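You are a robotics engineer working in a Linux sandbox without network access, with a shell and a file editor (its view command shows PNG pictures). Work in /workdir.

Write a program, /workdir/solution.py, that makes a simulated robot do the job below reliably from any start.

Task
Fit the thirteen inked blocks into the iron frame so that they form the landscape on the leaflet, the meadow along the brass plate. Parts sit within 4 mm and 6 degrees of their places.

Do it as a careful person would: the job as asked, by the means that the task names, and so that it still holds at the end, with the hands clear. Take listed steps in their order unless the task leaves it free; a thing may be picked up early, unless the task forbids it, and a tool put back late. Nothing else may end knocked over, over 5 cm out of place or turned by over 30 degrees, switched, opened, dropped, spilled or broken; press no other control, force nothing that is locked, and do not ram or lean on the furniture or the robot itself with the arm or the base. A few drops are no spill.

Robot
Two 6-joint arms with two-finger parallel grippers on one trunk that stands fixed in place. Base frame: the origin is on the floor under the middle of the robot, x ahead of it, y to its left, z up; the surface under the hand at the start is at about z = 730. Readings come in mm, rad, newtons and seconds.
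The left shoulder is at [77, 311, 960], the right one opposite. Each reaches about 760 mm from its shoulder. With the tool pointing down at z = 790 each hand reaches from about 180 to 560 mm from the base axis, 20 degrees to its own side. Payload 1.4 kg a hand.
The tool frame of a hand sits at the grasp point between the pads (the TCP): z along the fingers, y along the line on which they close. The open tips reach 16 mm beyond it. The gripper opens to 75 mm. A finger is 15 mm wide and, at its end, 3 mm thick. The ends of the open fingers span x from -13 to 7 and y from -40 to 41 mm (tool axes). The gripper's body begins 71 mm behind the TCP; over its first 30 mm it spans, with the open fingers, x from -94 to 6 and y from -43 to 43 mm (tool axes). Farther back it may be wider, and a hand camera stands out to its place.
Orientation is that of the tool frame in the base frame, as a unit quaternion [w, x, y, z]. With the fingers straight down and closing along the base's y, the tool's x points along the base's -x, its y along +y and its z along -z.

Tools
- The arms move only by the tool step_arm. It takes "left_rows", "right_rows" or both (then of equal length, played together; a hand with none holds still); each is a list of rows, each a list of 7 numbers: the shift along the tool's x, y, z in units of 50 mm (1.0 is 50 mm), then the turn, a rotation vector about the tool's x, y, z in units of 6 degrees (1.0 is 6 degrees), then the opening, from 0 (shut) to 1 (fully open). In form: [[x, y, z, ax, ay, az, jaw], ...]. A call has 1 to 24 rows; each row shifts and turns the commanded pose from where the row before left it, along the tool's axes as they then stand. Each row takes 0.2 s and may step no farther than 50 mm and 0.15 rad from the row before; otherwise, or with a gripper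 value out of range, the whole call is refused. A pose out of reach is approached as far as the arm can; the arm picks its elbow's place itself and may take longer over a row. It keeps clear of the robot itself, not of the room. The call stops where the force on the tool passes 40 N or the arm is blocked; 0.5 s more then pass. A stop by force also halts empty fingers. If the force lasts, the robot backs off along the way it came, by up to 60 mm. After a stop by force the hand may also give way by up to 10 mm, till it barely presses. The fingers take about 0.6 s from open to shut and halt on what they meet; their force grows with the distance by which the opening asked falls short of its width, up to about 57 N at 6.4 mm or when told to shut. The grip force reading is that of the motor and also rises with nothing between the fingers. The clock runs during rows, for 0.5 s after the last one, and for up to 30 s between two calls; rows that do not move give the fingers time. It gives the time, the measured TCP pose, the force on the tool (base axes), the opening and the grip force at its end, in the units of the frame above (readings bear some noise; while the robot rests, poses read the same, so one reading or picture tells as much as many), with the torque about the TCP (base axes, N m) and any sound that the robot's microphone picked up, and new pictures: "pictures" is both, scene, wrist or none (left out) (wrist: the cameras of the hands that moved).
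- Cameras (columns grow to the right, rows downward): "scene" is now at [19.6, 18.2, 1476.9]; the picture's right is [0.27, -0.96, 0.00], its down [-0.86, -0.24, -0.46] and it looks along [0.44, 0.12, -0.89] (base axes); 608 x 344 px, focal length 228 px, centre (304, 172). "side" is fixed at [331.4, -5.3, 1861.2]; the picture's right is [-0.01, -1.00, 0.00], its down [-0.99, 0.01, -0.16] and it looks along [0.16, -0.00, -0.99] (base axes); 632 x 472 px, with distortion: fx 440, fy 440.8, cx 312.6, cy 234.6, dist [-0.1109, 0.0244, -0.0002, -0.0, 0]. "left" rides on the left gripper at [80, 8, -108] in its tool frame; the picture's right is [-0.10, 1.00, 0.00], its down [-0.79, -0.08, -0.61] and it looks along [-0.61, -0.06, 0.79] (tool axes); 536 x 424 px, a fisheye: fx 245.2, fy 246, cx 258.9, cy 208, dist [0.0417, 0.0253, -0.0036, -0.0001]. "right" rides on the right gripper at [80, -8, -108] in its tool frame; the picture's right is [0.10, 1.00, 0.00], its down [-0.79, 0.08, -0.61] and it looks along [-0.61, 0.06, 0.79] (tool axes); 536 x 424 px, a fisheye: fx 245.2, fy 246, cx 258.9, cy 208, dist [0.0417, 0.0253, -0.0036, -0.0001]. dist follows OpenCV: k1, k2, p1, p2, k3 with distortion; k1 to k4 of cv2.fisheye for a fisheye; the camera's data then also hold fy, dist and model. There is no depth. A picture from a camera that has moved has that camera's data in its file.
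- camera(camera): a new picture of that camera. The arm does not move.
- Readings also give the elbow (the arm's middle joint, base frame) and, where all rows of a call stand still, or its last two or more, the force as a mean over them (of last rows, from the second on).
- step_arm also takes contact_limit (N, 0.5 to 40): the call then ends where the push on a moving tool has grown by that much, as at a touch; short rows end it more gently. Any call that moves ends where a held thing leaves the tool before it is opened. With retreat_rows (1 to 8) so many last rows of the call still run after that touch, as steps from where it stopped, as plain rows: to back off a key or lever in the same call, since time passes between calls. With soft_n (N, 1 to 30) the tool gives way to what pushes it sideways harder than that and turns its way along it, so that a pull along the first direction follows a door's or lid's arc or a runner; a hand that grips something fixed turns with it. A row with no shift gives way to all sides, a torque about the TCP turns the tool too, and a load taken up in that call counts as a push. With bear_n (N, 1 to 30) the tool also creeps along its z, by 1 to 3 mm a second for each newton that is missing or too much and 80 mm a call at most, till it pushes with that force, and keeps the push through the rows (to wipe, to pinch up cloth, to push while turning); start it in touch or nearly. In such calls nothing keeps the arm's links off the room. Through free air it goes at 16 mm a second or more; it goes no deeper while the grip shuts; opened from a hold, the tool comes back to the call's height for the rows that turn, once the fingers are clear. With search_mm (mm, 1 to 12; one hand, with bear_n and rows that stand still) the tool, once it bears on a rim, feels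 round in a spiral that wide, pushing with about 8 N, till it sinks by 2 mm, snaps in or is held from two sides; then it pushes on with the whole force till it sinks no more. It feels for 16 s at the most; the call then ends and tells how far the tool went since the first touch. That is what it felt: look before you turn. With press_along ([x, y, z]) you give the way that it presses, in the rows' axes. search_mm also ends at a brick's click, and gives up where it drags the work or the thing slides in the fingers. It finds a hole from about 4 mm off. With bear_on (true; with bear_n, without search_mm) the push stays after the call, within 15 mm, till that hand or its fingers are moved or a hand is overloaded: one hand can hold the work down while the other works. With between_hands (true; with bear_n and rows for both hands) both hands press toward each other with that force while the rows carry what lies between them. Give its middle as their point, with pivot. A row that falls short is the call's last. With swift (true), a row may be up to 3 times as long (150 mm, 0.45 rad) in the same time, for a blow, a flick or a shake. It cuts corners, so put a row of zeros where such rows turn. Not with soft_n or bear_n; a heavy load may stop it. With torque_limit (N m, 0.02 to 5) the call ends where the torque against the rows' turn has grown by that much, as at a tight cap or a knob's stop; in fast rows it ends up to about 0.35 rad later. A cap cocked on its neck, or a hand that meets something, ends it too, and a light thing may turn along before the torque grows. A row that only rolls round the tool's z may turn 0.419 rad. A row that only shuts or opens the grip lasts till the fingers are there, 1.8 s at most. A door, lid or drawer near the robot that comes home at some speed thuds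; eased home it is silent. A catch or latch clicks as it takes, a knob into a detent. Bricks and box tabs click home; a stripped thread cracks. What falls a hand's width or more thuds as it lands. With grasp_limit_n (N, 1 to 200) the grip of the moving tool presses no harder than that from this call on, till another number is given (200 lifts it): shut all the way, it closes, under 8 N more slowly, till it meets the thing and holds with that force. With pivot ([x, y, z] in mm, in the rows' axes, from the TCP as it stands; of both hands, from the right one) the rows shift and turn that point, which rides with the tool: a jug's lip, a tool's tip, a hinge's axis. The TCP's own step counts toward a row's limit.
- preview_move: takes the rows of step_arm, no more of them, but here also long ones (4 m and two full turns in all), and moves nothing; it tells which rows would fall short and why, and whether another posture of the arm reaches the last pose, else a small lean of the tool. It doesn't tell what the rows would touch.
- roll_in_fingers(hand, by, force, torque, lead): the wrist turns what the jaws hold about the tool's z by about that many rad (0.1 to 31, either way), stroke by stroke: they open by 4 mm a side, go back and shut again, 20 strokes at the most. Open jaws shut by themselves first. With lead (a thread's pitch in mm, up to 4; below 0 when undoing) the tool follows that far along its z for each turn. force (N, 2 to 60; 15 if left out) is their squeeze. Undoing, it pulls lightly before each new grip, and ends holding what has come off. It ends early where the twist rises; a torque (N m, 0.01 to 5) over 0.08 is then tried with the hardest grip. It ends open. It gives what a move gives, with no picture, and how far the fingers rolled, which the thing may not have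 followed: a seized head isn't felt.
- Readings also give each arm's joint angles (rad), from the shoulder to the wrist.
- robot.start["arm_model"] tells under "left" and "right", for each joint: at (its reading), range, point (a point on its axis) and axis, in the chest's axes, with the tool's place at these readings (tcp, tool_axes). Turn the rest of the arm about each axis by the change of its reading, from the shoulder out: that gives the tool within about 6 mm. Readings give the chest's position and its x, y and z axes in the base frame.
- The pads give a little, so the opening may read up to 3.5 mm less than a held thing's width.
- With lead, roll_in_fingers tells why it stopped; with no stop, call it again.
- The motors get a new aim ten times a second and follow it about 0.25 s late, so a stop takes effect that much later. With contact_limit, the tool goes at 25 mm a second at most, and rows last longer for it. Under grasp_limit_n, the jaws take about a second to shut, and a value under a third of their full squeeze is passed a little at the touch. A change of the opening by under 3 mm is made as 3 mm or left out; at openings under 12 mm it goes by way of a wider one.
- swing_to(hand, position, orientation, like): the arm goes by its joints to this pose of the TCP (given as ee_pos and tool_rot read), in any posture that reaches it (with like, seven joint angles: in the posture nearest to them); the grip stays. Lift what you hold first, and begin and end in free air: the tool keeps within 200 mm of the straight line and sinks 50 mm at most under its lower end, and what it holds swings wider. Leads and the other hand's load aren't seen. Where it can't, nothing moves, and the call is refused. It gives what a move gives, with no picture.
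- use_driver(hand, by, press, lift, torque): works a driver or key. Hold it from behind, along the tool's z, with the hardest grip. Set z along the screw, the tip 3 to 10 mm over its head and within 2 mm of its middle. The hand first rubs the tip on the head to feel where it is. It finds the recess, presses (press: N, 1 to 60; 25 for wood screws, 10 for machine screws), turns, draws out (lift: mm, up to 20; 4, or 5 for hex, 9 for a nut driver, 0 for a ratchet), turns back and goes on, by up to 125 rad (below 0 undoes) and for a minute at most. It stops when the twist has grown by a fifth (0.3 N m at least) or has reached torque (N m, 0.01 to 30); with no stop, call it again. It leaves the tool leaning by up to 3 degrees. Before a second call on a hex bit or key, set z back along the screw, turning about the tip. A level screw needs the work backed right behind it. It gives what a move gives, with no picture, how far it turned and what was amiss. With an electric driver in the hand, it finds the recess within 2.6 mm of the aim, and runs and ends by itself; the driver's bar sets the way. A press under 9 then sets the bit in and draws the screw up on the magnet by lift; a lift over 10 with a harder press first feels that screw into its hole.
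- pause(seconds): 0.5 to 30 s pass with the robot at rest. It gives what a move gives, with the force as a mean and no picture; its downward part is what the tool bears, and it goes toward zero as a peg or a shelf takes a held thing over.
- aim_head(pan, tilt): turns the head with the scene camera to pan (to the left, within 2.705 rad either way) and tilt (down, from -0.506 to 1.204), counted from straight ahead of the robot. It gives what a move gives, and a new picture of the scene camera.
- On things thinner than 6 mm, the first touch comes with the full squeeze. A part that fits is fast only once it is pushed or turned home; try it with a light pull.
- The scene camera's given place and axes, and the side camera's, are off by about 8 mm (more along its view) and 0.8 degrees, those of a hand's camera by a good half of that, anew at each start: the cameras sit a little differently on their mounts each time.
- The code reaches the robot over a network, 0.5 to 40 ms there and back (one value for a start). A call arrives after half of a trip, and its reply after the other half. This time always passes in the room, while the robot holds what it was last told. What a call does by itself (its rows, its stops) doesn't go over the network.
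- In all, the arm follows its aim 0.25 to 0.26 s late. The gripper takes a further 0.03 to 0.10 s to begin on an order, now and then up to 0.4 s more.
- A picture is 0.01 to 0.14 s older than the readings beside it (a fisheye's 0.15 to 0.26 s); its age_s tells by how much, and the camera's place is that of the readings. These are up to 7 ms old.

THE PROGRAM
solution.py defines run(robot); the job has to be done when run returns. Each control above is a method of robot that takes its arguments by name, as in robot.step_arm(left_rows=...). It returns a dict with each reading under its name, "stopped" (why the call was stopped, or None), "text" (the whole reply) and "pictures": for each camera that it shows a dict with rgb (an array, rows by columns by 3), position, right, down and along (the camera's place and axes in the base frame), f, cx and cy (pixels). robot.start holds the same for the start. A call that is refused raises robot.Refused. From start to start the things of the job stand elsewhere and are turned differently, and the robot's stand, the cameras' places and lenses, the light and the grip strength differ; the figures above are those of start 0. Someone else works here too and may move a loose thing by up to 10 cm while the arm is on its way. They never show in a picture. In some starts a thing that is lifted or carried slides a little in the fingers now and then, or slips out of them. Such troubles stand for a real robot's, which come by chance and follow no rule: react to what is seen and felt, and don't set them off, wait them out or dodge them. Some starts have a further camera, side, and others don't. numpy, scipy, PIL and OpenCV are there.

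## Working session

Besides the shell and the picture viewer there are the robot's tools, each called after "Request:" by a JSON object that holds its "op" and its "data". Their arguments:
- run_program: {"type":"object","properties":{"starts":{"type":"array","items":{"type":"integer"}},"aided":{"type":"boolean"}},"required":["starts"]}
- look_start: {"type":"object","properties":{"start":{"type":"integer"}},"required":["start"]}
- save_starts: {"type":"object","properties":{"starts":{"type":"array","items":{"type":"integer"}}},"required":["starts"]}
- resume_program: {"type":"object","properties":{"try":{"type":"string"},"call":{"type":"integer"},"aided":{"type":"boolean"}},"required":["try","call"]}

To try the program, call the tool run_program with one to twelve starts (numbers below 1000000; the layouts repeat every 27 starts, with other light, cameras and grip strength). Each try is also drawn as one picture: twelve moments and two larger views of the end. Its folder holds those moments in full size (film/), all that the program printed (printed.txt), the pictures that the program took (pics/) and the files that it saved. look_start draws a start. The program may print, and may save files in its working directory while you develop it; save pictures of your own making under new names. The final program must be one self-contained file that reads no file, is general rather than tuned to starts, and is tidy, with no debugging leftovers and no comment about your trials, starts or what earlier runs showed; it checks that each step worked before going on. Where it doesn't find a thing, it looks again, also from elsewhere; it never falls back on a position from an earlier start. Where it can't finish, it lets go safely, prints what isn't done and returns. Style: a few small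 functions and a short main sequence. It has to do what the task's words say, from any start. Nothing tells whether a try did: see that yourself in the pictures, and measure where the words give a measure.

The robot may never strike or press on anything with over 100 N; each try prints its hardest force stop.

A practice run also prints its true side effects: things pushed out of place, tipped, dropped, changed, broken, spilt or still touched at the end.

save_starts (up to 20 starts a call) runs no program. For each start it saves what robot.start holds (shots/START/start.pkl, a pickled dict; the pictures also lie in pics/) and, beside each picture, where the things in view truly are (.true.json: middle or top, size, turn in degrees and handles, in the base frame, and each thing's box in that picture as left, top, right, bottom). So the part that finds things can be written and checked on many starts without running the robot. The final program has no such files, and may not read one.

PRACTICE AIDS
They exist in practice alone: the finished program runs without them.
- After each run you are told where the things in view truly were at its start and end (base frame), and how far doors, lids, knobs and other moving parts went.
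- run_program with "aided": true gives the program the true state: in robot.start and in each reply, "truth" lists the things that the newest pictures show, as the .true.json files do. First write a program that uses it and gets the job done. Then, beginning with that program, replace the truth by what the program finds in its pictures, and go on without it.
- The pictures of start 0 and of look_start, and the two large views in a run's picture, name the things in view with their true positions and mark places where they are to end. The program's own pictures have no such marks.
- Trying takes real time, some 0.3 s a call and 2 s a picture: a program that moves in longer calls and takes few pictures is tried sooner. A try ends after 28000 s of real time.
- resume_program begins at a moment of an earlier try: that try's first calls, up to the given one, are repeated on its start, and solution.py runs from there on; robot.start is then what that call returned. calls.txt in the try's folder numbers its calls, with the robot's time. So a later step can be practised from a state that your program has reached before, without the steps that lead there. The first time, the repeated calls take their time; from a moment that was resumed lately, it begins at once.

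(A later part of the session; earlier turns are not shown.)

Request:
{"op": "run_program", "data": {"starts": [0,7,22,46,38,45], "aided": true}}

```text
start 0: the program ran to its end; ended at 1026 s after 720 calls; force stops 0; side effects: none; picture: runs/010_start0/film.png
truly, at the start (base frame, mm): iron frame middle [460.0, 50.0, 746.0], turned -11.0 degrees; meadow block middle [471.0, -322.0, 749.0], turned -137.0 degrees; mountain block middle [472.0, -118.0, 749.0], turned -94.0 degrees; sky block middle [682.0, 136.0, 749.0], turned -34.0 degrees; meadow block middle [615.0, -167.0, 749.0], turned 31.0 degrees; mountain block middle [472.0, 218.0, 749.0], turned -92.0 degrees; sky block middle [697.0, -278.0, 749.0], turned 27.0 degrees; meadow block middle [524.0, -218.0, 749.0], turned 179.0 degrees; mountain block middle [578.0, 394.0, 749.0], turned -95.0 degrees; sky block middle [563.0, -331.0, 749.0], turned 50.0 degrees; meadow block middle [472.0, 394.0, 749.0], turned -178.0 degrees; mountain block middle [653.0, 311.0, 749.0], turned 36.0 degrees; sun block middle [472.0, 306.0, 749.0], turned -85.0 degrees; sky block middle [659.0, -48.0, 749.0], turned -31.0 degrees; yellow t-shirt middle [581.0, 547.0, 763.0], its own corners (two of the hem, then the upper outer ends) [[628.0, 530.0, 731.0], [563.0, 535.0, 731.0], [496.0, 530.0, 731.0], [645.0, 585.0, 731.0]], the middle of its top edge [538.0, 544.0, 770.0], 18% lying open
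truly, at the end (base frame, mm): iron frame middle [460.0, 49.0, 746.0], turned -11.0 degrees; meadow block middle [381.0, 14.0, 754.0], turned -11.0 degrees; mountain block middle [393.0, 65.0, 754.0], turned -11.0 degrees; sky block middle [597.0, 271.0, 749.0], turned 1.0 degrees; meadow block middle [426.0, 5.0, 754.0], turned -11.0 degrees; mountain block middle [437.0, 53.0, 754.0], turned -11.0 degrees; sky block middle [444.0, 90.0, 754.0], turned -10.0 degrees; meadow block middle [470.0, -6.0, 754.0], turned -11.0 degrees; mountain block middle [479.0, 37.0, 754.0], turned -11.0 degrees; sky block middle [487.0, 83.0, 754.0], turned -11.0 degrees; meadow block middle [515.0, -15.0, 754.0], turned -11.0 degrees; mountain block middle [523.0, 26.0, 754.0], turned -11.0 degrees; sun block middle [528.0, 56.0, 754.0], turned -11.0 degrees; sky block middle [535.0, 93.0, 754.0], turned -11.0 degrees; gray project board middle [590.0, 50.0, 734.0], turned -90.0 degrees; yellow t-shirt middle [581.0, 547.0, 763.0], its own corners (two of the hem, then the upper outer ends) [[628.0, 530.0, 731.0], [563.0, 535.0, 731.0], [496.0, 530.0, 731.0], [645.0, 585.0, 731.0]], the middle of its top edge [538.0, 544.0, 770.0], 18% lying open
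M3 the meadow block 4 does not lie flat in its place
P3 the left arm does not reach far enough
P0 the mountain block 1 has moved
S3 the sky block 4 does not go in
S1 the right arm does not reach far enough
S0 the left arm does not reach far enough
real 1091 194

start 7: the program ran to its end; ended at 673 s after 467 calls; force stops 0; side effects: none; picture: runs/010_start7/film.png
truly, at the start (base frame, mm): iron frame middle [522.0, 50.0, 746.0], turned -90.0 degrees; meadow block middle [472.0, -294.0, 749.0], turned -6.0 degrees; mountain block middle [337.0, -139.0, 741.0], turned 98.0 degrees; sky block middle [670.0, 100.0, 749.0], turned -99.0 degrees; meadow block middle [576.0, -175.0, 749.0], turned 93.0 degrees; mountain block middle [472.0, 218.0, 749.0], turned -92.0 degrees; sky block middle [674.0, -295.0, 749.0], turned -48.0 degrees; meadow block middle [462.0, -164.0, 749.0], turned -78.0 degrees; mountain block middle [578.0, 394.0, 749.0], turned -95.0 degrees; sky block middle [578.0, -294.0, 749.0], turned -89.0 degrees; meadow block middle [472.0, 394.0, 749.0], turned -178.0 degrees; mountain block middle [578.0, 306.0, 749.0], turned -95.0 degrees; sun block middle [472.0, 306.0, 749.0], turned -85.0 degrees; sky block middle [701.0, -69.0, 749.0], turned 164.0 degrees; yellow t-shirt middle [581.0, 547.0, 763.0], its own corners (two of the hem, then the upper outer ends) [[628.0, 530.0, 731.0], [563.0, 535.0, 731.0], [496.0, 530.0, 731.0], [645.0, 585.0, 731.0]], the middle of its top edge [538.0, 544.0, 770.0], 18% lying open
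truly, at the end (base frame, mm): iron frame middle [522.0, 49.0, 746.0], turned -90.0 degrees; meadow block middle [472.0, 118.0, 754.0], turned -90.0 degrees; mountain block middle [524.0, 118.0, 754.0], turned -90.0 degrees; sky block middle [670.0, 100.0, 749.0], turned -99.0 degrees; meadow block middle [473.0, 73.0, 754.0], turned -90.0 degrees; mountain block middle [522.0, 73.0, 754.0], turned -90.0 degrees; sky block middle [674.0, -295.0, 749.0], turned -48.0 degrees; meadow block middle [469.0, 29.0, 754.0], turned -90.0 degrees; mountain block middle [514.0, 29.0, 754.0], turned -90.0 degrees; sky block middle [578.0, -294.0, 749.0], turned -89.0 degrees; meadow block middle [469.0, -16.0, 754.0], turned -90.0 degrees; mountain block middle [511.0, -16.0, 754.0], turned -90.0 degrees; sun block middle [542.0, -16.0, 754.0], turned -90.0 degrees; sky block middle [703.0, -69.0, 749.0], turned 165.0 degrees; gray project board middle [590.0, 50.0, 734.0], turned -90.0 degrees; yellow t-shirt middle [581.0, 547.0, 763.0], its own corners (two of the hem, then the upper outer ends) [[628.0, 530.0, 731.0], [563.0, 535.0, 731.0], [496.0, 530.0, 731.0], [645.0, 585.0, 731.0]], the middle of its top edge [538.0, 544.0, 770.0], 18% lying open
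real 685 134

start 22: the program ran to its end; ended at 952 s after 709 calls; force stops 0; side effects: lino sky is still touched; lino sky is still touched; picture: runs/010_start22/film.png
truly, at the start (base frame, mm): iron frame middle [405.0, 51.0, 746.0], turned 169.0 degrees; meadow block middle [202.0, -220.0, 741.0], turned -160.0 degrees; mountain block middle [382.0, -139.0, 749.0], turned -64.0 degrees; sky block middle [651.0, 91.0, 749.0], turned 145.0 degrees; meadow block middle [528.0, -206.0, 749.0], turned 6.0 degrees; mountain block middle [422.0, 218.0, 749.0], turned -92.0 degrees; sky block middle [707.0, -245.0, 749.0], turned 69.0 degrees; meadow block middle [418.0, -293.0, 749.0], turned 26.0 degrees; mountain block middle [542.0, 414.0, 749.0], turned 1.0 degrees; sky block middle [512.0, -309.0, 749.0], turned 137.0 degrees; meadow block middle [415.0, 381.0, 749.0], turned 26.0 degrees; mountain block middle [528.0, 306.0, 749.0], turned -95.0 degrees; sun block middle [217.0, 191.0, 741.0], turned -38.0 degrees; sky block middle [594.0, -10.0, 749.0], turned -79.0 degrees; gray project board middle [540.0, 50.0, 734.0], turned -90.0 degrees
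truly, at the end (base frame, mm): iron frame middle [404.0, 52.0, 746.0], turned 168.0 degrees; meadow block middle [484.0, 86.0, 754.0], turned 168.0 degrees; mountain block middle [474.0, 36.0, 754.0], turned 168.0 degrees; sky block middle [651.0, 91.0, 749.0], turned 145.0 degrees; meadow block middle [440.0, 95.0, 754.0], turned 168.0 degrees; mountain block middle [430.0, 47.0, 754.0], turned 168.0 degrees; sky block middle [420.0, 12.0, 762.0], turned 168.0 degrees; meadow block middle [395.0, 108.0, 754.0], turned 168.0 degrees; mountain block middle [386.0, 64.0, 754.0], turned 168.0 degrees; sky block middle [377.0, 18.0, 754.0], turned 168.0 degrees; meadow block middle [351.0, 117.0, 754.0], turned 168.0 degrees; mountain block middle [342.0, 76.0, 754.0], turned 168.0 degrees; sun block middle [336.0, 46.0, 754.0], turned 168.0 degrees; sky block middle [328.0, 9.0, 754.0], turned 168.0 degrees; gray project board middle [540.0, 50.0, 734.0], turned -90.0 degrees; yellow t-shirt middle [531.0, 547.0, 763.0], its own corners (two of the hem, then the upper outer ends) [[578.0, 530.0, 731.0], [513.0, 535.0, 731.0], [446.0, 530.0, 731.0], [595.0, 585.0, 731.0]], the middle of its top edge [488.0, 544.0, 770.0], 18% lying open
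M2 the meadow block 3 sits badly in the fingers
P0 the left arm does not reach far enough
S2 the sky block 3 does not lie flat in its place
S1 the right arm does not reach far enough
S1 the sky block 2 does not go in
S1 the sky block 2 does not go in
S1 the sky block 2 does not go in
S1 the right arm stopped: stopped in row 5 (right hand): the held thing left the tool; the commanded pose is now the measured one
S1 the sky block 2 sits badly in the fingers
S1 the sky block 2 does not go in
real 1148 188

start 46: the program ran to its end; ended at 1271 s after 931 calls; force stops 0; side effects: none; picture: runs/010_start46/film.png
truly, at the start (base frame, mm): iron frame middle [522.0, 50.0, 746.0], turned -90.0 degrees; meadow block middle [299.0, -207.0, 741.0], turned -99.0 degrees; mountain block middle [472.0, -118.0, 749.0], turned -94.0 degrees; sky block middle [697.0, 268.0, 749.0], turned 86.0 degrees; meadow block middle [645.0, -191.0, 749.0], turned 92.0 degrees; mountain block middle [349.0, 181.0, 741.0], turned -2.0 degrees; sky block middle [724.0, -278.0, 749.0], turned -117.0 degrees; meadow block middle [478.0, -242.0, 749.0], turned -39.0 degrees; mountain block middle [681.0, 357.0, 749.0], turned 80.0 degrees; sky block middle [579.0, -338.0, 747.0], turned -72.0 degrees; meadow block middle [427.0, 404.0, 749.0], turned -136.0 degrees; mountain block middle [578.0, 306.0, 749.0], turned -95.0 degrees; sun block middle [472.0, 306.0, 749.0], turned -85.0 degrees; sky block middle [578.0, -118.0, 749.0], turned 178.0 degrees; gray project board middle [590.0, 50.0, 734.0], turned -90.0 degrees
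truly, at the end (base frame, mm): iron frame middle [522.0, 49.0, 746.0], turned -90.0 degrees; meadow block middle [472.0, 117.0, 754.0], turned -90.0 degrees; mountain block middle [524.0, 117.0, 754.0], turned -90.0 degrees; sky block middle [566.0, 120.0, 754.0], turned -90.0 degrees; meadow block middle [472.0, 72.0, 754.0], turned -90.0 degrees; mountain block middle [522.0, 72.0, 754.0], turned -90.0 degrees; sky block middle [560.0, 72.0, 754.0], turned -90.0 degrees; meadow block middle [469.0, 29.0, 754.0], turned -90.0 degrees; mountain block middle [514.0, 29.0, 754.0], turned -90.0 degrees; sky block middle [561.0, 29.0, 754.0], turned -90.0 degrees; meadow block middle [469.0, -17.0, 754.0], turned -90.0 degrees; mountain block middle [511.0, -17.0, 754.0], turned -90.0 degrees; sun block middle [541.0, -17.0, 754.0], turned -90.0 degrees; sky block middle [579.0, -17.0, 754.0], turned -90.0 degrees; yellow t-shirt middle [581.0, 547.0, 763.0], its own corners (two of the hem, then the upper outer ends) [[628.0, 530.0, 731.0], [563.0, 535.0, 731.0], [496.0, 530.0, 731.0], [645.0, 585.0, 731.0]], the middle of its top edge [538.0, 544.0, 770.0], 18% lying open
P3 the left arm does not reach far enough
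S3 the right arm does not reach far enough
S2 the frame is not where it was
S1 the sky block 2 sits badly in the fingers
S0 the frame is not where it was
S0 the frame is not where it was
S0 the frame is not where it was
S0 the frame is not where it was
S0 the frame is not where it was
all seated
real 1373 242

start 38: the program ran to its end; ended at 111 s after 75 calls; force stops 0; side effects: none; picture: runs/010_start38/film.png
truly, at the start (base frame, mm): iron frame middle [472.0, 100.0, 746.0], turned -90.0 degrees; meadow block middle [371.0, -284.0, 748.0], turned -33.0 degrees; mountain block middle [422.0, -68.0, 749.0], turned -94.0 degrees; sky block middle [650.0, 182.0, 749.0], turned 34.0 degrees; meadow block middle [648.0, -266.0, 749.0], turned 79.0 degrees; mountain block middle [254.0, 214.0, 741.0], turned 118.0 degrees; sky block middle [546.0, -158.0, 749.0], turned 133.0 degrees; meadow block middle [426.0, -197.0, 749.0], turned 51.0 degrees; mountain block middle [639.0, 377.0, 749.0], turned -74.0 degrees; sky block middle [565.0, -268.0, 749.0], turned -178.0 degrees; meadow block middle [204.0, 359.0, 741.0], turned -62.0 degrees; mountain block middle [528.0, 356.0, 749.0], turned -95.0 degrees; sun block middle [422.0, 356.0, 749.0], turned -85.0 degrees; sky block middle [654.0, 26.0, 749.0], turned -72.0 degrees; gray project board middle [540.0, 100.0, 734.0], turned -90.0 degrees
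truly, at the end (base frame, mm): iron frame middle [472.0, 100.0, 746.0], turned -90.0 degrees; meadow block middle [371.0, -284.0, 748.0], turned -33.0 degrees; mountain block middle [422.0, -68.0, 749.0], turned -94.0 degrees; sky block middle [650.0, 182.0, 749.0], turned 34.0 degrees; meadow block middle [648.0, -266.0, 749.0], turned 79.0 degrees; mountain block middle [254.0, 214.0, 741.0], turned 118.0 degrees; sky block middle [546.0, -158.0, 749.0], turned 133.0 degrees; meadow block middle [426.0, -197.0, 749.0], turned 51.0 degrees; mountain block middle [639.0, 377.0, 749.0], turned -74.0 degrees; sky block middle [565.0, -268.0, 749.0], turned -178.0 degrees; mountain block middle [528.0, 356.0, 749.0], turned -95.0 degrees; sun block middle [422.0, 356.0, 749.0], turned -85.0 degrees; sky block middle [654.0, 26.0, 749.0], turned -72.0 degrees; yellow t-shirt middle [531.0, 597.0, 763.0], its own corners (two of the hem, then the upper outer ends) [[578.0, 581.0, 731.0], [513.0, 585.0, 731.0], [446.0, 580.0, 731.0], [595.0, 636.0, 731.0]], the middle of its top edge [487.0, 594.0, 770.0], 18% lying open; gray project board middle [540.0, 100.0, 734.0], turned -90.0 degrees
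M3 the meadow block 4 is not where it was
M3 the left arm stopped: out of reach
M3 the left arm stopped: out of reach
M3 the left arm stopped: out of reach
M3 the left arm stopped: out of reach
M3 the left arm stopped: out of reach
M3 the left arm stopped: out of reach
M3 the left arm stopped: out of reach
real 99 23

start 45: the program ran to its end; ended at 644 s after 464 calls; force stops 0; side effects: none; picture: runs/010_start45/film.png
truly, at the start (base frame, mm): iron frame middle [425.0, 106.0, 746.0], turned 170.0 degrees; meadow block middle [494.0, -250.0, 749.0], turned -39.0 degrees; mountain block middle [298.0, -62.0, 741.0], turned 77.0 degrees; sky block middle [528.0, 268.0, 749.0], turned -92.0 degrees; meadow block middle [528.0, -156.0, 749.0], turned 6.0 degrees; mountain block middle [232.0, 231.0, 741.0], turned 136.0 degrees; sky block middle [713.0, -204.0, 747.0], turned -167.0 degrees; meadow block middle [422.0, -156.0, 749.0], turned -4.0 degrees; mountain block middle [539.0, 461.0, 749.0], turned -80.0 degrees; sky block middle [602.0, -262.0, 749.0], turned 110.0 degrees; meadow block middle [265.0, 388.0, 741.0], turned 171.0 degrees; mountain block middle [528.0, 356.0, 749.0], turned -95.0 degrees; sun block middle [422.0, 356.0, 749.0], turned -85.0 degrees; sky block middle [649.0, -6.0, 749.0], turned 130.0 degrees; gray project board middle [540.0, 100.0, 734.0], turned -90.0 degrees; yellow t-shirt middle [531.0, 597.0, 763.0], its own corners (two of the hem, then the upper outer ends) [[578.0, 580.0, 731.0], [513.0, 585.0, 731.0], [446.0, 580.0, 731.0], [595.0, 635.0, 731.0]], the middle of its top edge [488.0, 594.0, 770.0], 18% lying open
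truly, at the end (base frame, mm): iron frame middle [425.0, 106.0, 746.0], turned 170.0 degrees; meadow block middle [501.0, 144.0, 754.0], turned 170.0 degrees; mountain block middle [495.0, 92.0, 754.0], turned 170.0 degrees; sky block middle [528.0, 268.0, 749.0], turned -92.0 degrees; meadow block middle [456.0, 151.0, 754.0], turned 170.0 degrees; mountain block middle [448.0, 102.0, 754.0], turned 170.0 degrees; sky block middle [714.0, -204.0, 747.0], turned -168.0 degrees; meadow block middle [414.0, 162.0, 754.0], turned 170.0 degrees; mountain block middle [406.0, 118.0, 754.0], turned 170.0 degrees; sky block middle [399.0, 72.0, 754.0], turned 170.0 degrees; meadow block middle [369.0, 169.0, 754.0], turned 170.0 degrees; mountain block middle [362.0, 128.0, 754.0], turned 170.0 degrees; sun block middle [357.0, 98.0, 754.0], turned 170.0 degrees; sky block middle [351.0, 62.0, 754.0], turned 170.0 degrees; gray project board middle [540.0, 100.0, 734.0], turned -90.0 degrees; yellow t-shirt middle [531.0, 597.0, 763.0], its own corners (two of the hem, then the upper outer ends) [[578.0, 580.0, 731.0], [513.0, 585.0, 731.0], [446.0, 580.0, 731.0], [595.0, 635.0, 731.0]], the middle of its top edge [488.0, 594.0, 770.0], 18% lying open
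M1 the meadow block 2 has moved
S1 the sky block 2 is out of reach
S1 the sky block 2 is out of reach
S1 the sky block 2 is out of reach
S1 the sky block 2 is out of reach
S1 the sky block 2 is out of reach
S1 the sky block 2 is out of reach
S1 the sky block 2 is out of reach
S1 the sky block 2 is out of reach
real 706 125
```

```bash
cd /workdir; for s in 0 7 45 46 22; do echo "== $s"; grep -E "^DRAG|^RUB|SETBACK|^REPLY|^missing" runs/010_start$s/notes.txt | uniq -c | cut -c4-150 | head -24; done; echo == 38; cut -c1-250 runs/010_start38/notes.txt | sed -n 7,14p
```

```text
== 0
   1 missing [] 83
   1 SETBACK the meadow block 4 does not lie flat in its place
   1 RUB [ 5.3  0.9  4.6 -0.  -1.1  0.3]
   1 DRAG meadow block 2 right 20.00 [ 613.5 -171.7  759.5] [-58.   15.5   0. ]
   1 SETBACK the left arm does not reach far enough
   1 SETBACK the mountain block 1 has moved
   1 SETBACK the sky block 4 does not go in
   1 DRAG sky block 2 right 35.00 [ 690.2 -270.   757.4] [-154.5   41.4    0. ]
   1 SETBACK the right arm does not reach far enough
   1 DRAG sky block 2 right 25.00 [ 636.5 -250.4  761.7] [-100.    0.    0.]
   1 DRAG sky block 1 left 35.00 [ 679.6  143.   758.9] [-103.9   60.     0. ]
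   1 DRAG sky block 1 left 30.00 [ 654.8  158.2  759. ] [-86.6  50.    0. ]
   1 DRAG sky block 1 left 30.00 [ 654.7  179.5  759.9] [-86.6  50.    0. ]
   1 DRAG sky block 1 left 20.00 [ 618.4  201.1  756.8] [-52.  30.   0.]
   1 DRAG sky block 1 left 15.00 [ 596.1  219.8  759.7] [-10.4  38.6   0. ]
   1 DRAG sky block 1 left 15.00 [ 601.5  240.6  762.3] [-20.   34.6   0. ]
   1 DRAG sky block 1 left 15.00 [ 592.4  254.4  760.2] [-10.4  38.6   0. ]
   1 SETBACK the left arm does not reach far enough
== 7
   1 missing [] 89
   1 DRAG sky block 4 right 45.00 [702.6 -77.1 757.3] [-173.9  -46.6    0. ]
   1 DRAG sky block 4 right 45.00 [704.1 -77.4 757.2] [-173.9  -46.6    0. ]
   1 DRAG sky block 4 right 45.00 [704.  -76.6 756.2] [-173.9  -46.6    0. ]
   1 DRAG sky block 4 right 45.00 [703.  -76.  757.2] [-173.9  -46.6    0. ]
   1 DRAG sky block 4 right 45.00 [703.3 -76.2 757.7] [-173.9  -46.6    0. ]
   1 DRAG sky block 4 right 45.00 [704.7 -76.1 756.9] [-173.9  -46.6    0. ]
   1 DRAG sky block 4 right 45.00 [704.4 -75.4 756.8] [-173.9  -46.6    0. ]
   1 DRAG sky block 4 right 45.00 [704.7 -75.2 757.2] [-173.9  -46.6    0. ]
== 45
   1 missing [] 75
   1 SETBACK the meadow block 2 has moved
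   8 SETBACK the sky block 2 is out of reach
== 46
   1 missing [] 79
   1 SETBACK the left arm does not reach far enough
   1 SETBACK the right arm does not reach far enough
   1 SETBACK the frame is not where it was
   1 SETBACK the sky block 2 sits badly in the fingers
   5 SETBACK the frame is not where it was
== 22
   1 missing [] 87
   1 SETBACK the meadow block 3 sits badly in the fingers
   1 DRAG meadow block 1 right 20.00 [ 187.  -218.   753.7] [  60.   103.9    0. ]
   1 SETBACK the left arm does not reach far enough
   1 SETBACK the sky block 3 does not lie flat in its place
   1 RUB [ 0.3  3.3  5.   1.4 -1.2 -0.4]
   1 SETBACK the right arm does not reach far enough
   3 SETBACK the sky block 2 does not go in
   1 REPLY ['stopped in row 5 (right hand): the held thing left the tool; the commanded pose is now the measured one']
   1 SETBACK the right arm stopped: stopped in row 5 (right hand): the held thing left the tool; the commanded pose is now the measured one
   1 SETBACK the sky block 2 sits badly in the fingers
   1 SETBACK the sky block 2 does not go in
== 38
missing [] 77
DRAG meadow block 4 left 20.00 [ 187.   357.2  755.1] [ 120.    0.    0.]
    track 21 M3 0.65 0.81 [ 1.6 -6.5  1.9 -0.5  1.  -0.2]
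    track 22 M3 0.15 0.71 [ 0.6 -1.   0.2 -0.  -0.1 -0. ]
SETBACK the meadow block 4 is not where it was
REPLY ["left hand out of reach, approached as far as the arm can: row 4 (row 4: the arm would meet the robot's body; short by 4.0 mm and 0.07 rad)"]
SETBACK the left arm stopped: out of reach
REPLY ["left hand out of reach, approached as far as the arm can: row 2 (row 2: the arm would meet the robot's body; short by 4.0 mm and 0.07 rad)"]
```

```bash
cd /workdir; ls; wc -l src/*; cat build.sh; cat src/p0*.py src/p1*.py src/p2*.py
```

```text
__pycache__
a3.py
a4.py
b1.py
b2.py
b3.py
b4.py
b5.py
b6.py
b7.py
build.sh
c1.py
c2.py
c3.py
c4.py
cam.py
dev.py
exp1.py
exp2.py
exp3.py
exp_head.py
kin.py
mont.py
notes.txt
pics
runs
shots
solution.py
src
start0
t1.py
t2.py
t3.py
t4.py
t5.py
t6.py
trk.py
truth.py
v
v1.py
vis.py
   12 src/p0_head.py
   64 src/p1_geometry.py
   91 src/p2_shapes.py
  210 src/p3_arm.py
  234 src/p4_vision.py
  118 src/p5_scene.py
   91 src/p6_survey.py
  108 src/p7_plan.py
  187 src/p8_handle.py
   28 src/x_collect.py
   71 src/x_dev.py
   17 src/x_prev.py
   35 src/x_touch.py
 1266 total
#!/bin/bash
# usage: build.sh [extra dev files]
cd /workdir/src && cat p[0-9]_*.py "$@" > ../solution.py
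"""Fits the thirteen linocut blocks into the iron frame.

Units are mm and rad; a pose is a 4 x 4 matrix. The hand cameras measure the
blocks and the frame, and with them how far each arm lies off its readings.
Each block is then slid against its neighbours and let down into its place.
"""
import cv2
import numpy as np
from numpy.linalg import inv, norm
from scipy.linalg import block_diag
from scipy.spatial.transform import Rotation


# ---------------------------------------------------------------- geometry

UP = np.array([0., 0., 1.])


def rigid(rotation=np.eye(3), position=(0, 0, 0)):
    shape = np.broadcast_shapes(np.shape(rotation)[:-2], np.shape(position)[:-1])
    pose = np.zeros(shape + (4, 4))
    pose[..., :3, :3], pose[..., :3, 3], pose[..., 3, 3] = rotation, position, 1
    return pose


def skew(v):
    return np.cross(np.eye(3), np.asarray(v, float)[..., None, :])


def to_pose(step):
    """The pose of a shift and a rotation vector, six numbers in all."""
    step = np.asarray(step, float)
    k, angle = skew(step[..., 3:]), norm(step[..., 3:], axis=-1)[..., None, None] + 1e-12
    return rigid(np.eye(3) + np.sin(angle) / angle * k + (1 - np.cos(angle)) / angle ** 2 * k @ k,
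                 step[..., :3])


def to_step(pose):
    r = pose[..., :3, :3]
    axis = (r - r.swapaxes(-1, -2))[..., [2, 0, 1], [1, 2, 0]] / 2
    sine = norm(axis, axis=-1) + 1e-12
    angle = np.arctan2(sine, (np.trace(r, axis1=-2, axis2=-1) - 1) / 2)
    return np.concatenate([pose[..., :3, 3], axis * (angle / sine)[..., None]], -1)


def shift(x=0., y=0., z=0.):
    return rigid(position=np.stack(np.broadcast_arrays(x, y, z), -1))


def turn(axis, angle):
    return to_pose(np.multiply.outer(angle, np.eye(6)[3 + 'xyz'.index(axis)]))


def yaw_of(pose):
    return np.arctan2(pose[1, 0] - pose[0, 1], pose[0, 0] + pose[1, 1])


def adjoint(pose):
    r = pose[:3, :3]
    return np.block([[r, skew(pose[:3, 3]) @ r], [np.zeros((3, 3)), r]])


def apply(pose, points):
    return np.asarray(points, float) @ pose[..., :3, :3].swapaxes(-1, -2) + (
        pose[:3, 3] if pose.ndim == 2 else pose[..., None, :3, 3])


def spread(shifts, degrees):
    """The covariance of a pose from its deviations along and about x, y and z."""
    return np.diag(np.r_[np.ones(3) * shifts, np.ones(3) * np.radians(degrees)] ** 2)


def pointing_down(yaw, tilt):
    """The hand with its fingers leaning by tilt toward the direction yaw."""
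    return turn('z', yaw) @ turn('y', np.pi - np.asarray(tilt))


# ---------------------------------------------------------------- the puzzle

# Frame axes: x along the brass plate, y away from it, origin in the middle of the underside.
COLUMNS = np.array([0, 42, 92, 130, 184]) - 92.
HORIZONS = np.array([[0] * 5, [40, 52, 36, 46, 30], [88, 116, 80, 100, 66], [150] * 5]) - 75.
SUN_TOP = np.array([126, 118]) - 75.
HEIGHT, FLOOR, WALL, GAP = 22., 5., 16., .6
BRASS = (-30, 30, -86.5, -78)
TABLE, TOPS = 730., 757.
# Hue range and least saturation of each ink, for different kinds of light.
INKS = [('meadow', 72, 120, .25), ('meadow', 65, 108, .35), ('mountain', 255, 310, .2), ('mountain', 245, 325, .1),
        ('sky', 190, 228, .25), ('sky', 180, 235, .15), ('sun', 36, 62, .5), ('sun', 46, 64, .3)]


def rectangle(left, right, bottom, top):
    return np.array([[left, bottom], [right, bottom], [right, top], [left, top]], float)


def at_height(outline, z):
    return np.c_[outline, np.full(len(outline), z)]


def outward(outline):
    along = np.roll(outline, -1, 0) - outline
    return np.c_[along[:, 1], -along[:, 0]] / norm(along, axis=1)[:, None]


def prism(outline, low, high):
    """A convex solid as rows of outward normal and distance."""
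    normals = outward(outline)
    return np.vstack([np.c_[at_height(normals, 0), (normals * outline).sum(1)], [0, 0, 1, high], [0, 0, -1, -low]])


def edge_points(starts, ends, weight, gap):
    """Points along edges, as rows of place, direction and weight."""
    rows = []
    for a, b in zip(starts, ends):
        length = norm(b - a)
        rows += [[*(a + (b - a) * t / length), *((b - a) / length), weight]
                 for t in np.linspace(2.5, length - 2.5, max(2, int(length / gap)))]
    return np.array(rows)


def rim(outline, z, weight, gap):
    corners = at_height(outline, z)
    return edge_points(corners, np.roll(corners, -1, 0), weight, gap)


class Block:
    """One block. Its axes are the frame's, with the origin in the middle of its inked face."""

    def __init__(self, ink, column, row, below, above):
        corners = np.c_[COLUMNS[[column, column + 1, column + 1, column]], [*below, *above[::-1]]]
        corners += GAP / 2 * np.array([[1, 1], [-1, 1], [-1, -1], [1, -1]])
        self.name, self.ink, self.column, self.row = f'{ink} block {column + 1}', ink, column, row
        self.outline, self.width = corners - corners.mean(0), np.ptp(corners[:, 0])
        self.home = shift(*corners.mean(0), FLOOR + HEIGHT)
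        self.snug = shift(GAP * (4 - column), -GAP * (row + 1)) @ self.home
        self.solids = [prism(self.outline, -HEIGHT, 0)]
        self.edges = np.vstack([rim(self.outline, 0, 1, 3), rim(self.outline, -HEIGHT, .4, 4),
                                edge_points(at_height(self.outline, -HEIGHT), at_height(self.outline, -2), .4, 4)])


class Frame:
    name = 'frame'
    outline, inner = rectangle(-106.3, 106.3, -89.3, 89.3), rectangle(-92.3, 92.3, -75.3, 75.3)

    def __init__(self):
        self.solids = [prism(np.array([self.outline[i - 1], self.outline[i], self.inner[i], self.inner[i - 1]]), 0, WALL)
                       for i in range(4)]
        self.edges = np.vstack([rim(self.outline, WALL, 1, 5), rim(self.inner, WALL, .7, 5), rim(self.outline, 0, .4, 6),
                                rim(self.inner, FLOOR, .4, 6), rim(rectangle(*BRASS), WALL + 1, .7, 4)])


def puzzle():
    """The blocks in the leaflet's order, row by row, each row from its right end."""
    blocks = []
    for row, ink in enumerate(['meadow', 'mountain', 'sky']):
        for column in 3, 2, 1, 0:
            below, above = HORIZONS[row:row + 2, column:column + 2]
            if (row, column) == (2, 3):
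                blocks += [Block('sun', 3, 2, below, SUN_TOP), Block(ink, 3, 3, SUN_TOP, above)]
            else:
                blocks.append(Block(ink, column, row, below, above))
    return blocks


BLOCKS, FRAME = puzzle(), Frame()
POND = BLOCKS[1]
```

```bash
cd /workdir; cat src/p3*.py
```

```text
# ---------------------------------------------------------------- arms

JOINTS = [0, 1, 3, 4, 5, 6]
OPEN, CARRY = 75., 805.
# The front and top of the robot's body, and balls round the hand's camera, fingers and housing.
BODY = np.array([162., 846.])
BULGES = np.array([[80, 0, -108, 22], [0, 40, 0, 15], [0, -40, 0, 15], [-90, 35, -85, 35], [-90, -35, -85, 35]], float)
# How an arm may lie off its readings: the joints' zeros, their give under
# weight, the shoulder's place, the hand's seat, and a rest that varies with posture.
WANDER = spread(1.5, .25)
ARM_DOUBT = block_diag(np.eye(6) * .05 ** 2, np.eye(6) * .03 ** 2, spread(8, .6), spread(7, .8), WANDER)


class Setback(Exception):
    """A step has not worked out."""


def camera_pose(picture):
    axes = np.transpose([picture['right'], picture['down'], picture['along']])
    return rigid(Rotation.from_matrix(axes).as_matrix(), picture['position'])


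def overhead(hands):
    """The poses straight above these from which the fingertips travel."""
    return shift(z=CARRY - (hands @ shift(z=16))[..., 2, 3]) @ hands


class Arm:
    """One arm, moved through its joint angles."""

    def __init__(self, robot, side):
        start, model = robot.start, robot.start['arm_model'][side]
        chest = rigid(np.transpose(start['chest axes']), start['chest position'])
        self.robot, self.side, self.sign = robot, side, 1 if side == 'left' else -1
        self.zero, self.limits = np.take(model['at'], JOINTS), np.take(model['range'], JOINTS, 0)
        self.points = apply(chest, np.take(model['point'], JOINTS, 0))
        self.axes = np.take(model['axis'], JOINTS, 0) @ chest[:3, :3].T
        self.axes /= norm(self.axes, axis=1)[:, None]
        self.tool = chest @ rigid(np.transpose(model['tool_axes']), model['tcp'])
        self.screws = rigid(skew(self.axes), np.cross(self.points, self.axes)) * [[1], [1], [1], [0]]
        self.errors = np.zeros(len(ARM_DOUBT))
        self.lag = np.outer([-1, 1], [.005, .015, .008, .006, .006, .007])
        self.read(start)
        self.aim, self.opening, self.parked = self.joints, OPEN, False
        self.mount = inv(self.reading) @ camera_pose(start['pictures'][side])
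        self.tips, self.tips_known, self.open_views = np.eye(4), False, []

    def read(self, reply):
        turned = Rotation.from_quat(np.roll(reply[self.side + '_tool_rot'], -1))
        self.reading = rigid(turned.as_matrix(), reply[self.side + '_ee_pos'])
        self.width = reply[self.side + '_width']
        self.joints = np.take(reply[self.side + '_joint angles'], JOINTS)
        self.joints = self.joints + self.correction(self.joints, self.chain(self.joints)[0], self.reading)

    def chain(self, joints):
        """The pose that the robot reads at these joint angles, and its Jacobian."""
        pose, axes, points = np.eye(4), [], []
        for i, screw in enumerate(self.screws):
            angle = (joints[..., i] - self.zero[i])[..., None, None]
            pose = pose @ (np.eye(4) + np.sin(angle) * screw + (1 - np.cos(angle)) * (screw @ screw))
            axes.append(pose[..., :3, :3] @ self.axes[i])
            points.append(pose[..., :3, :3] @ self.points[i] + pose[..., :3, 3])
        pose, axes, points = pose @ self.tool, np.stack(axes, -2), np.stack(points, -2)
        speeds = np.cross(axes, pose[..., None, :3, 3] - points)
        return pose, np.concatenate([speeds, axes], -1).swapaxes(-1, -2)

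    def wrist(self, joints, errors):
        pose, jacobian = self.chain(joints)
        lever = pose[..., None, :3, :3] @ [-35., 0, -110]
        load = (jacobian[..., 2, :] + np.cross(jacobian[..., 3:, :].swapaxes(-1, -2), lever)[..., 2]) / 400
        pose = self.chain(joints + errors[..., :6] + errors[..., 6:12] * load)[0]
        shoulder = shift(*self.points[0])
        return (shoulder @ to_pose(errors[..., 12:18]) @ inv(shoulder) @ pose
                @ to_pose(errors[..., 18:24] + errors[..., 24:]))

    def hand(self, joints=None):
        """Where the hand truly is, as far as the pictures have shown."""
        return self.wrist(self.joints if joints is None else joints, self.errors) @ self.tips

    def eye(self):
        """The pose of the hand's camera, and how it depends on the arm's errors."""
        pose = self.wrist(self.joints, self.errors) @ self.mount
        others = self.wrist(self.joints, self.errors + 1e-4 * np.eye(len(self.errors))) @ self.mount
        return pose, to_step(inv(pose) @ others).T / 1e-4

    def correction(self, joints, pose, goal):
        """The damped change of the joints that takes pose toward goal."""
        scale = np.array([1, 1, 1, 200, 200, 200.])[:, None]
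        miss = to_step(rigid(goal[..., :3, :3] @ pose[..., :3, :3].swapaxes(-1, -2), (goal - pose)[..., :3, 3]))
        jacobian = self.chain(joints)[1] * scale
        back = jacobian.swapaxes(-1, -2)
        step = np.linalg.solve(back @ jacobian + 25 * np.eye(6), back @ (miss[..., None] * scale))[..., 0]
        return step / np.maximum(1, np.abs(step).max(-1, keepdims=True) / .6)

    def solve(self, goals, margin=.05):
        """Joint angles that put the hand at the goals, and whether they do."""
        low, high = self.limits[:, 0] + margin + [0, 0, .25, 0, 0, 0], self.limits[:, 1] - margin
        joints = np.array([0, 1, 1, 1, 1.57, 0]) - np.multiply.outer(
            self.heading(goals[..., :3, 3]), [self.sign, 0, 0, 0, 0, 0])
        for _ in range(12):
            joints = np.clip(joints + self.correction(joints, self.hand(joints), goals), low, high)
        miss = to_step(inv(goals) @ self.hand(joints))
        return joints, norm(miss * [1, 1, 1, 200, 200, 200], axis=-1) < 1

    def heading(self, places):
        away = places - self.points[0]
        return np.arctan2(away[..., 1], away[..., 0])

    def play(self, aims, **options):
        """Command these joint angles, one to a row."""
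        poses = self.chain(np.vstack([self.aim, aims]))[0]
        rows = np.c_[to_step(inv(poses[:-1]) @ poses[1:]) / np.repeat([50, np.radians(6)], 3),
                     np.full(len(aims), self.opening / OPEN)]
        self.aim, self.parked = aims[-1], False
        for first in range(0, len(rows), 24):
            reply = self.robot.step_arm(**{self.side + '_rows': rows[first:first + 24].tolist()}, **options)
            self.read(reply)
            if reply['stopped'] or 'short by' in reply['text']:
                self.aim = self.joints
                raise Setback(f"the {self.side} arm stopped: {reply['stopped'] or 'out of reach'}")

    def glide(self, goal, pace=30., free=True):
        """Move straight in the joints, each commanded ahead by what its friction holds back."""
        start, way = self.joints, (goal > self.joints).astype(int)
        moving = np.abs(goal - start) > .0015
        ends = self.chain(np.array([start, goal]))[0]
        probe = self.chain(np.linspace(start, goal, 9))[0]
        length = np.abs(to_step(inv(probe[:-1]) @ probe[1:]) * [1, 1, 1, 370, 370, 370])
        count = int(8 * max(norm(length[:, :3], axis=1).max(), norm(length[:, 3:], axis=1).max()) / pace) + 2
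        parts = np.cumsum(np.minimum(np.minimum(np.arange(1, count + 1), np.arange(count, 0, -1)), 2))[:, None]
        path = start + (goal - start) * parts / parts[-1]
        poses = self.chain(path)[0]
        dip = np.maximum(ends[:, 2, 3].min() - poses[:, 2, 3], 0)
        path += self.correction(path, poses, shift(z=dip) @ poses)
        aims = np.where(moving, path + self.lag[way, range(6)], self.aim + path - goal)
        self.play(np.clip(aims, self.limits[:, 0] + .01, self.limits[:, 1] - .01))
        if free:
            self.lag[way, range(6)] += .35 * moving * (self.aim - self.joints - self.lag[way, range(6)])

    def move(self, goal, within=10., pace=30., free=True):
        """Take the hand to a pose, correcting by the readings until it is within so many mm."""
        joints, reached = self.solve(goal, .03)
        if not reached:
            raise Setback(f'the {self.side} arm does not reach far enough')
        for _ in range(6):
            self.glide(joints, pace, free)
            if np.all(np.abs((goal - self.hand())[:3, 3]) < within):
                break

    def press(self, goal):
        """Go slowly toward a pose that something may keep the hand from."""
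        self.move(goal, np.inf, 6, free=False)

    def rise(self):
        hand = self.hand()
        if hand[2, 3] < CARRY - 15:
            self.glide(self.solve(overhead(hand), .03)[0], 15, free=False)

    def trace(self, goals):
        """Follow these poses closely, one to a row."""
        path = self.solve(goals, .03)[0]
        self.play(path + self.lag[(np.gradient(path, axis=0) > 0).astype(int), range(6)])

    def room(self, joints):
        """How far the arm stays from the robot's body."""
        beyond = apply(self.chain(joints)[0], BULGES[:, :3])[..., ::2] - BODY
        gaps = norm(np.maximum(beyond, 0), axis=-1) - BULGES[:, 3]
        return np.minimum(gaps.min(-1), (1.26 - joints[..., 0]) * 300)

    def strain(self, hands):
        """The cost of getting to these poses from above: high near the body, infinite out of reach."""
        heading = self.heading(hands[..., :3, 3])
        joints, reached = self.solve(shift(4 * np.cos(heading), 4 * np.sin(heading)) @ hands, .12)
        room = self.room(joints)
        reached &= room > 4
        reached[reached] = self.solve(overhead(hands[reached]), .12)[1]
        return np.where(reached, 4 * np.maximum(24 - room, 0), np.inf)

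    def set_opening(self, opening):
        self.opening = float(np.clip(opening, 0, OPEN))
        self.play(np.array([self.aim] * 4))

    def let_go(self, opening):
        """Stop pushing, open the fingers and rise."""
        self.play(np.array([self.joints] * 2))
        self.set_opening(opening)
        self.rise()

    def holds(self):
        return self.opening == 0 and self.width > 20

    def resume(self):
        """Rise and reset the robot's commanded pose, which is in doubt after a stop."""
        self.rise()
        self.aim = self.joints
        self.read(self.robot.swing_to(
            hand=self.side, position=self.reading[:3, 3].tolist(),
            orientation=np.roll(Rotation.from_matrix(self.reading[:3, :3]).as_quat(), 1).tolist()))

    def park(self):
        if not self.parked:
            self.rise()
            self.move(shift(270, 420 * self.sign, 840 if self.holds() else 950) @ pointing_down(.3 * self.sign, 0), 50)
            self.resume()
            self.parked = True

    def snapshot(self):
        return self.robot.camera(camera=self.side)['pictures'][self.side]
```

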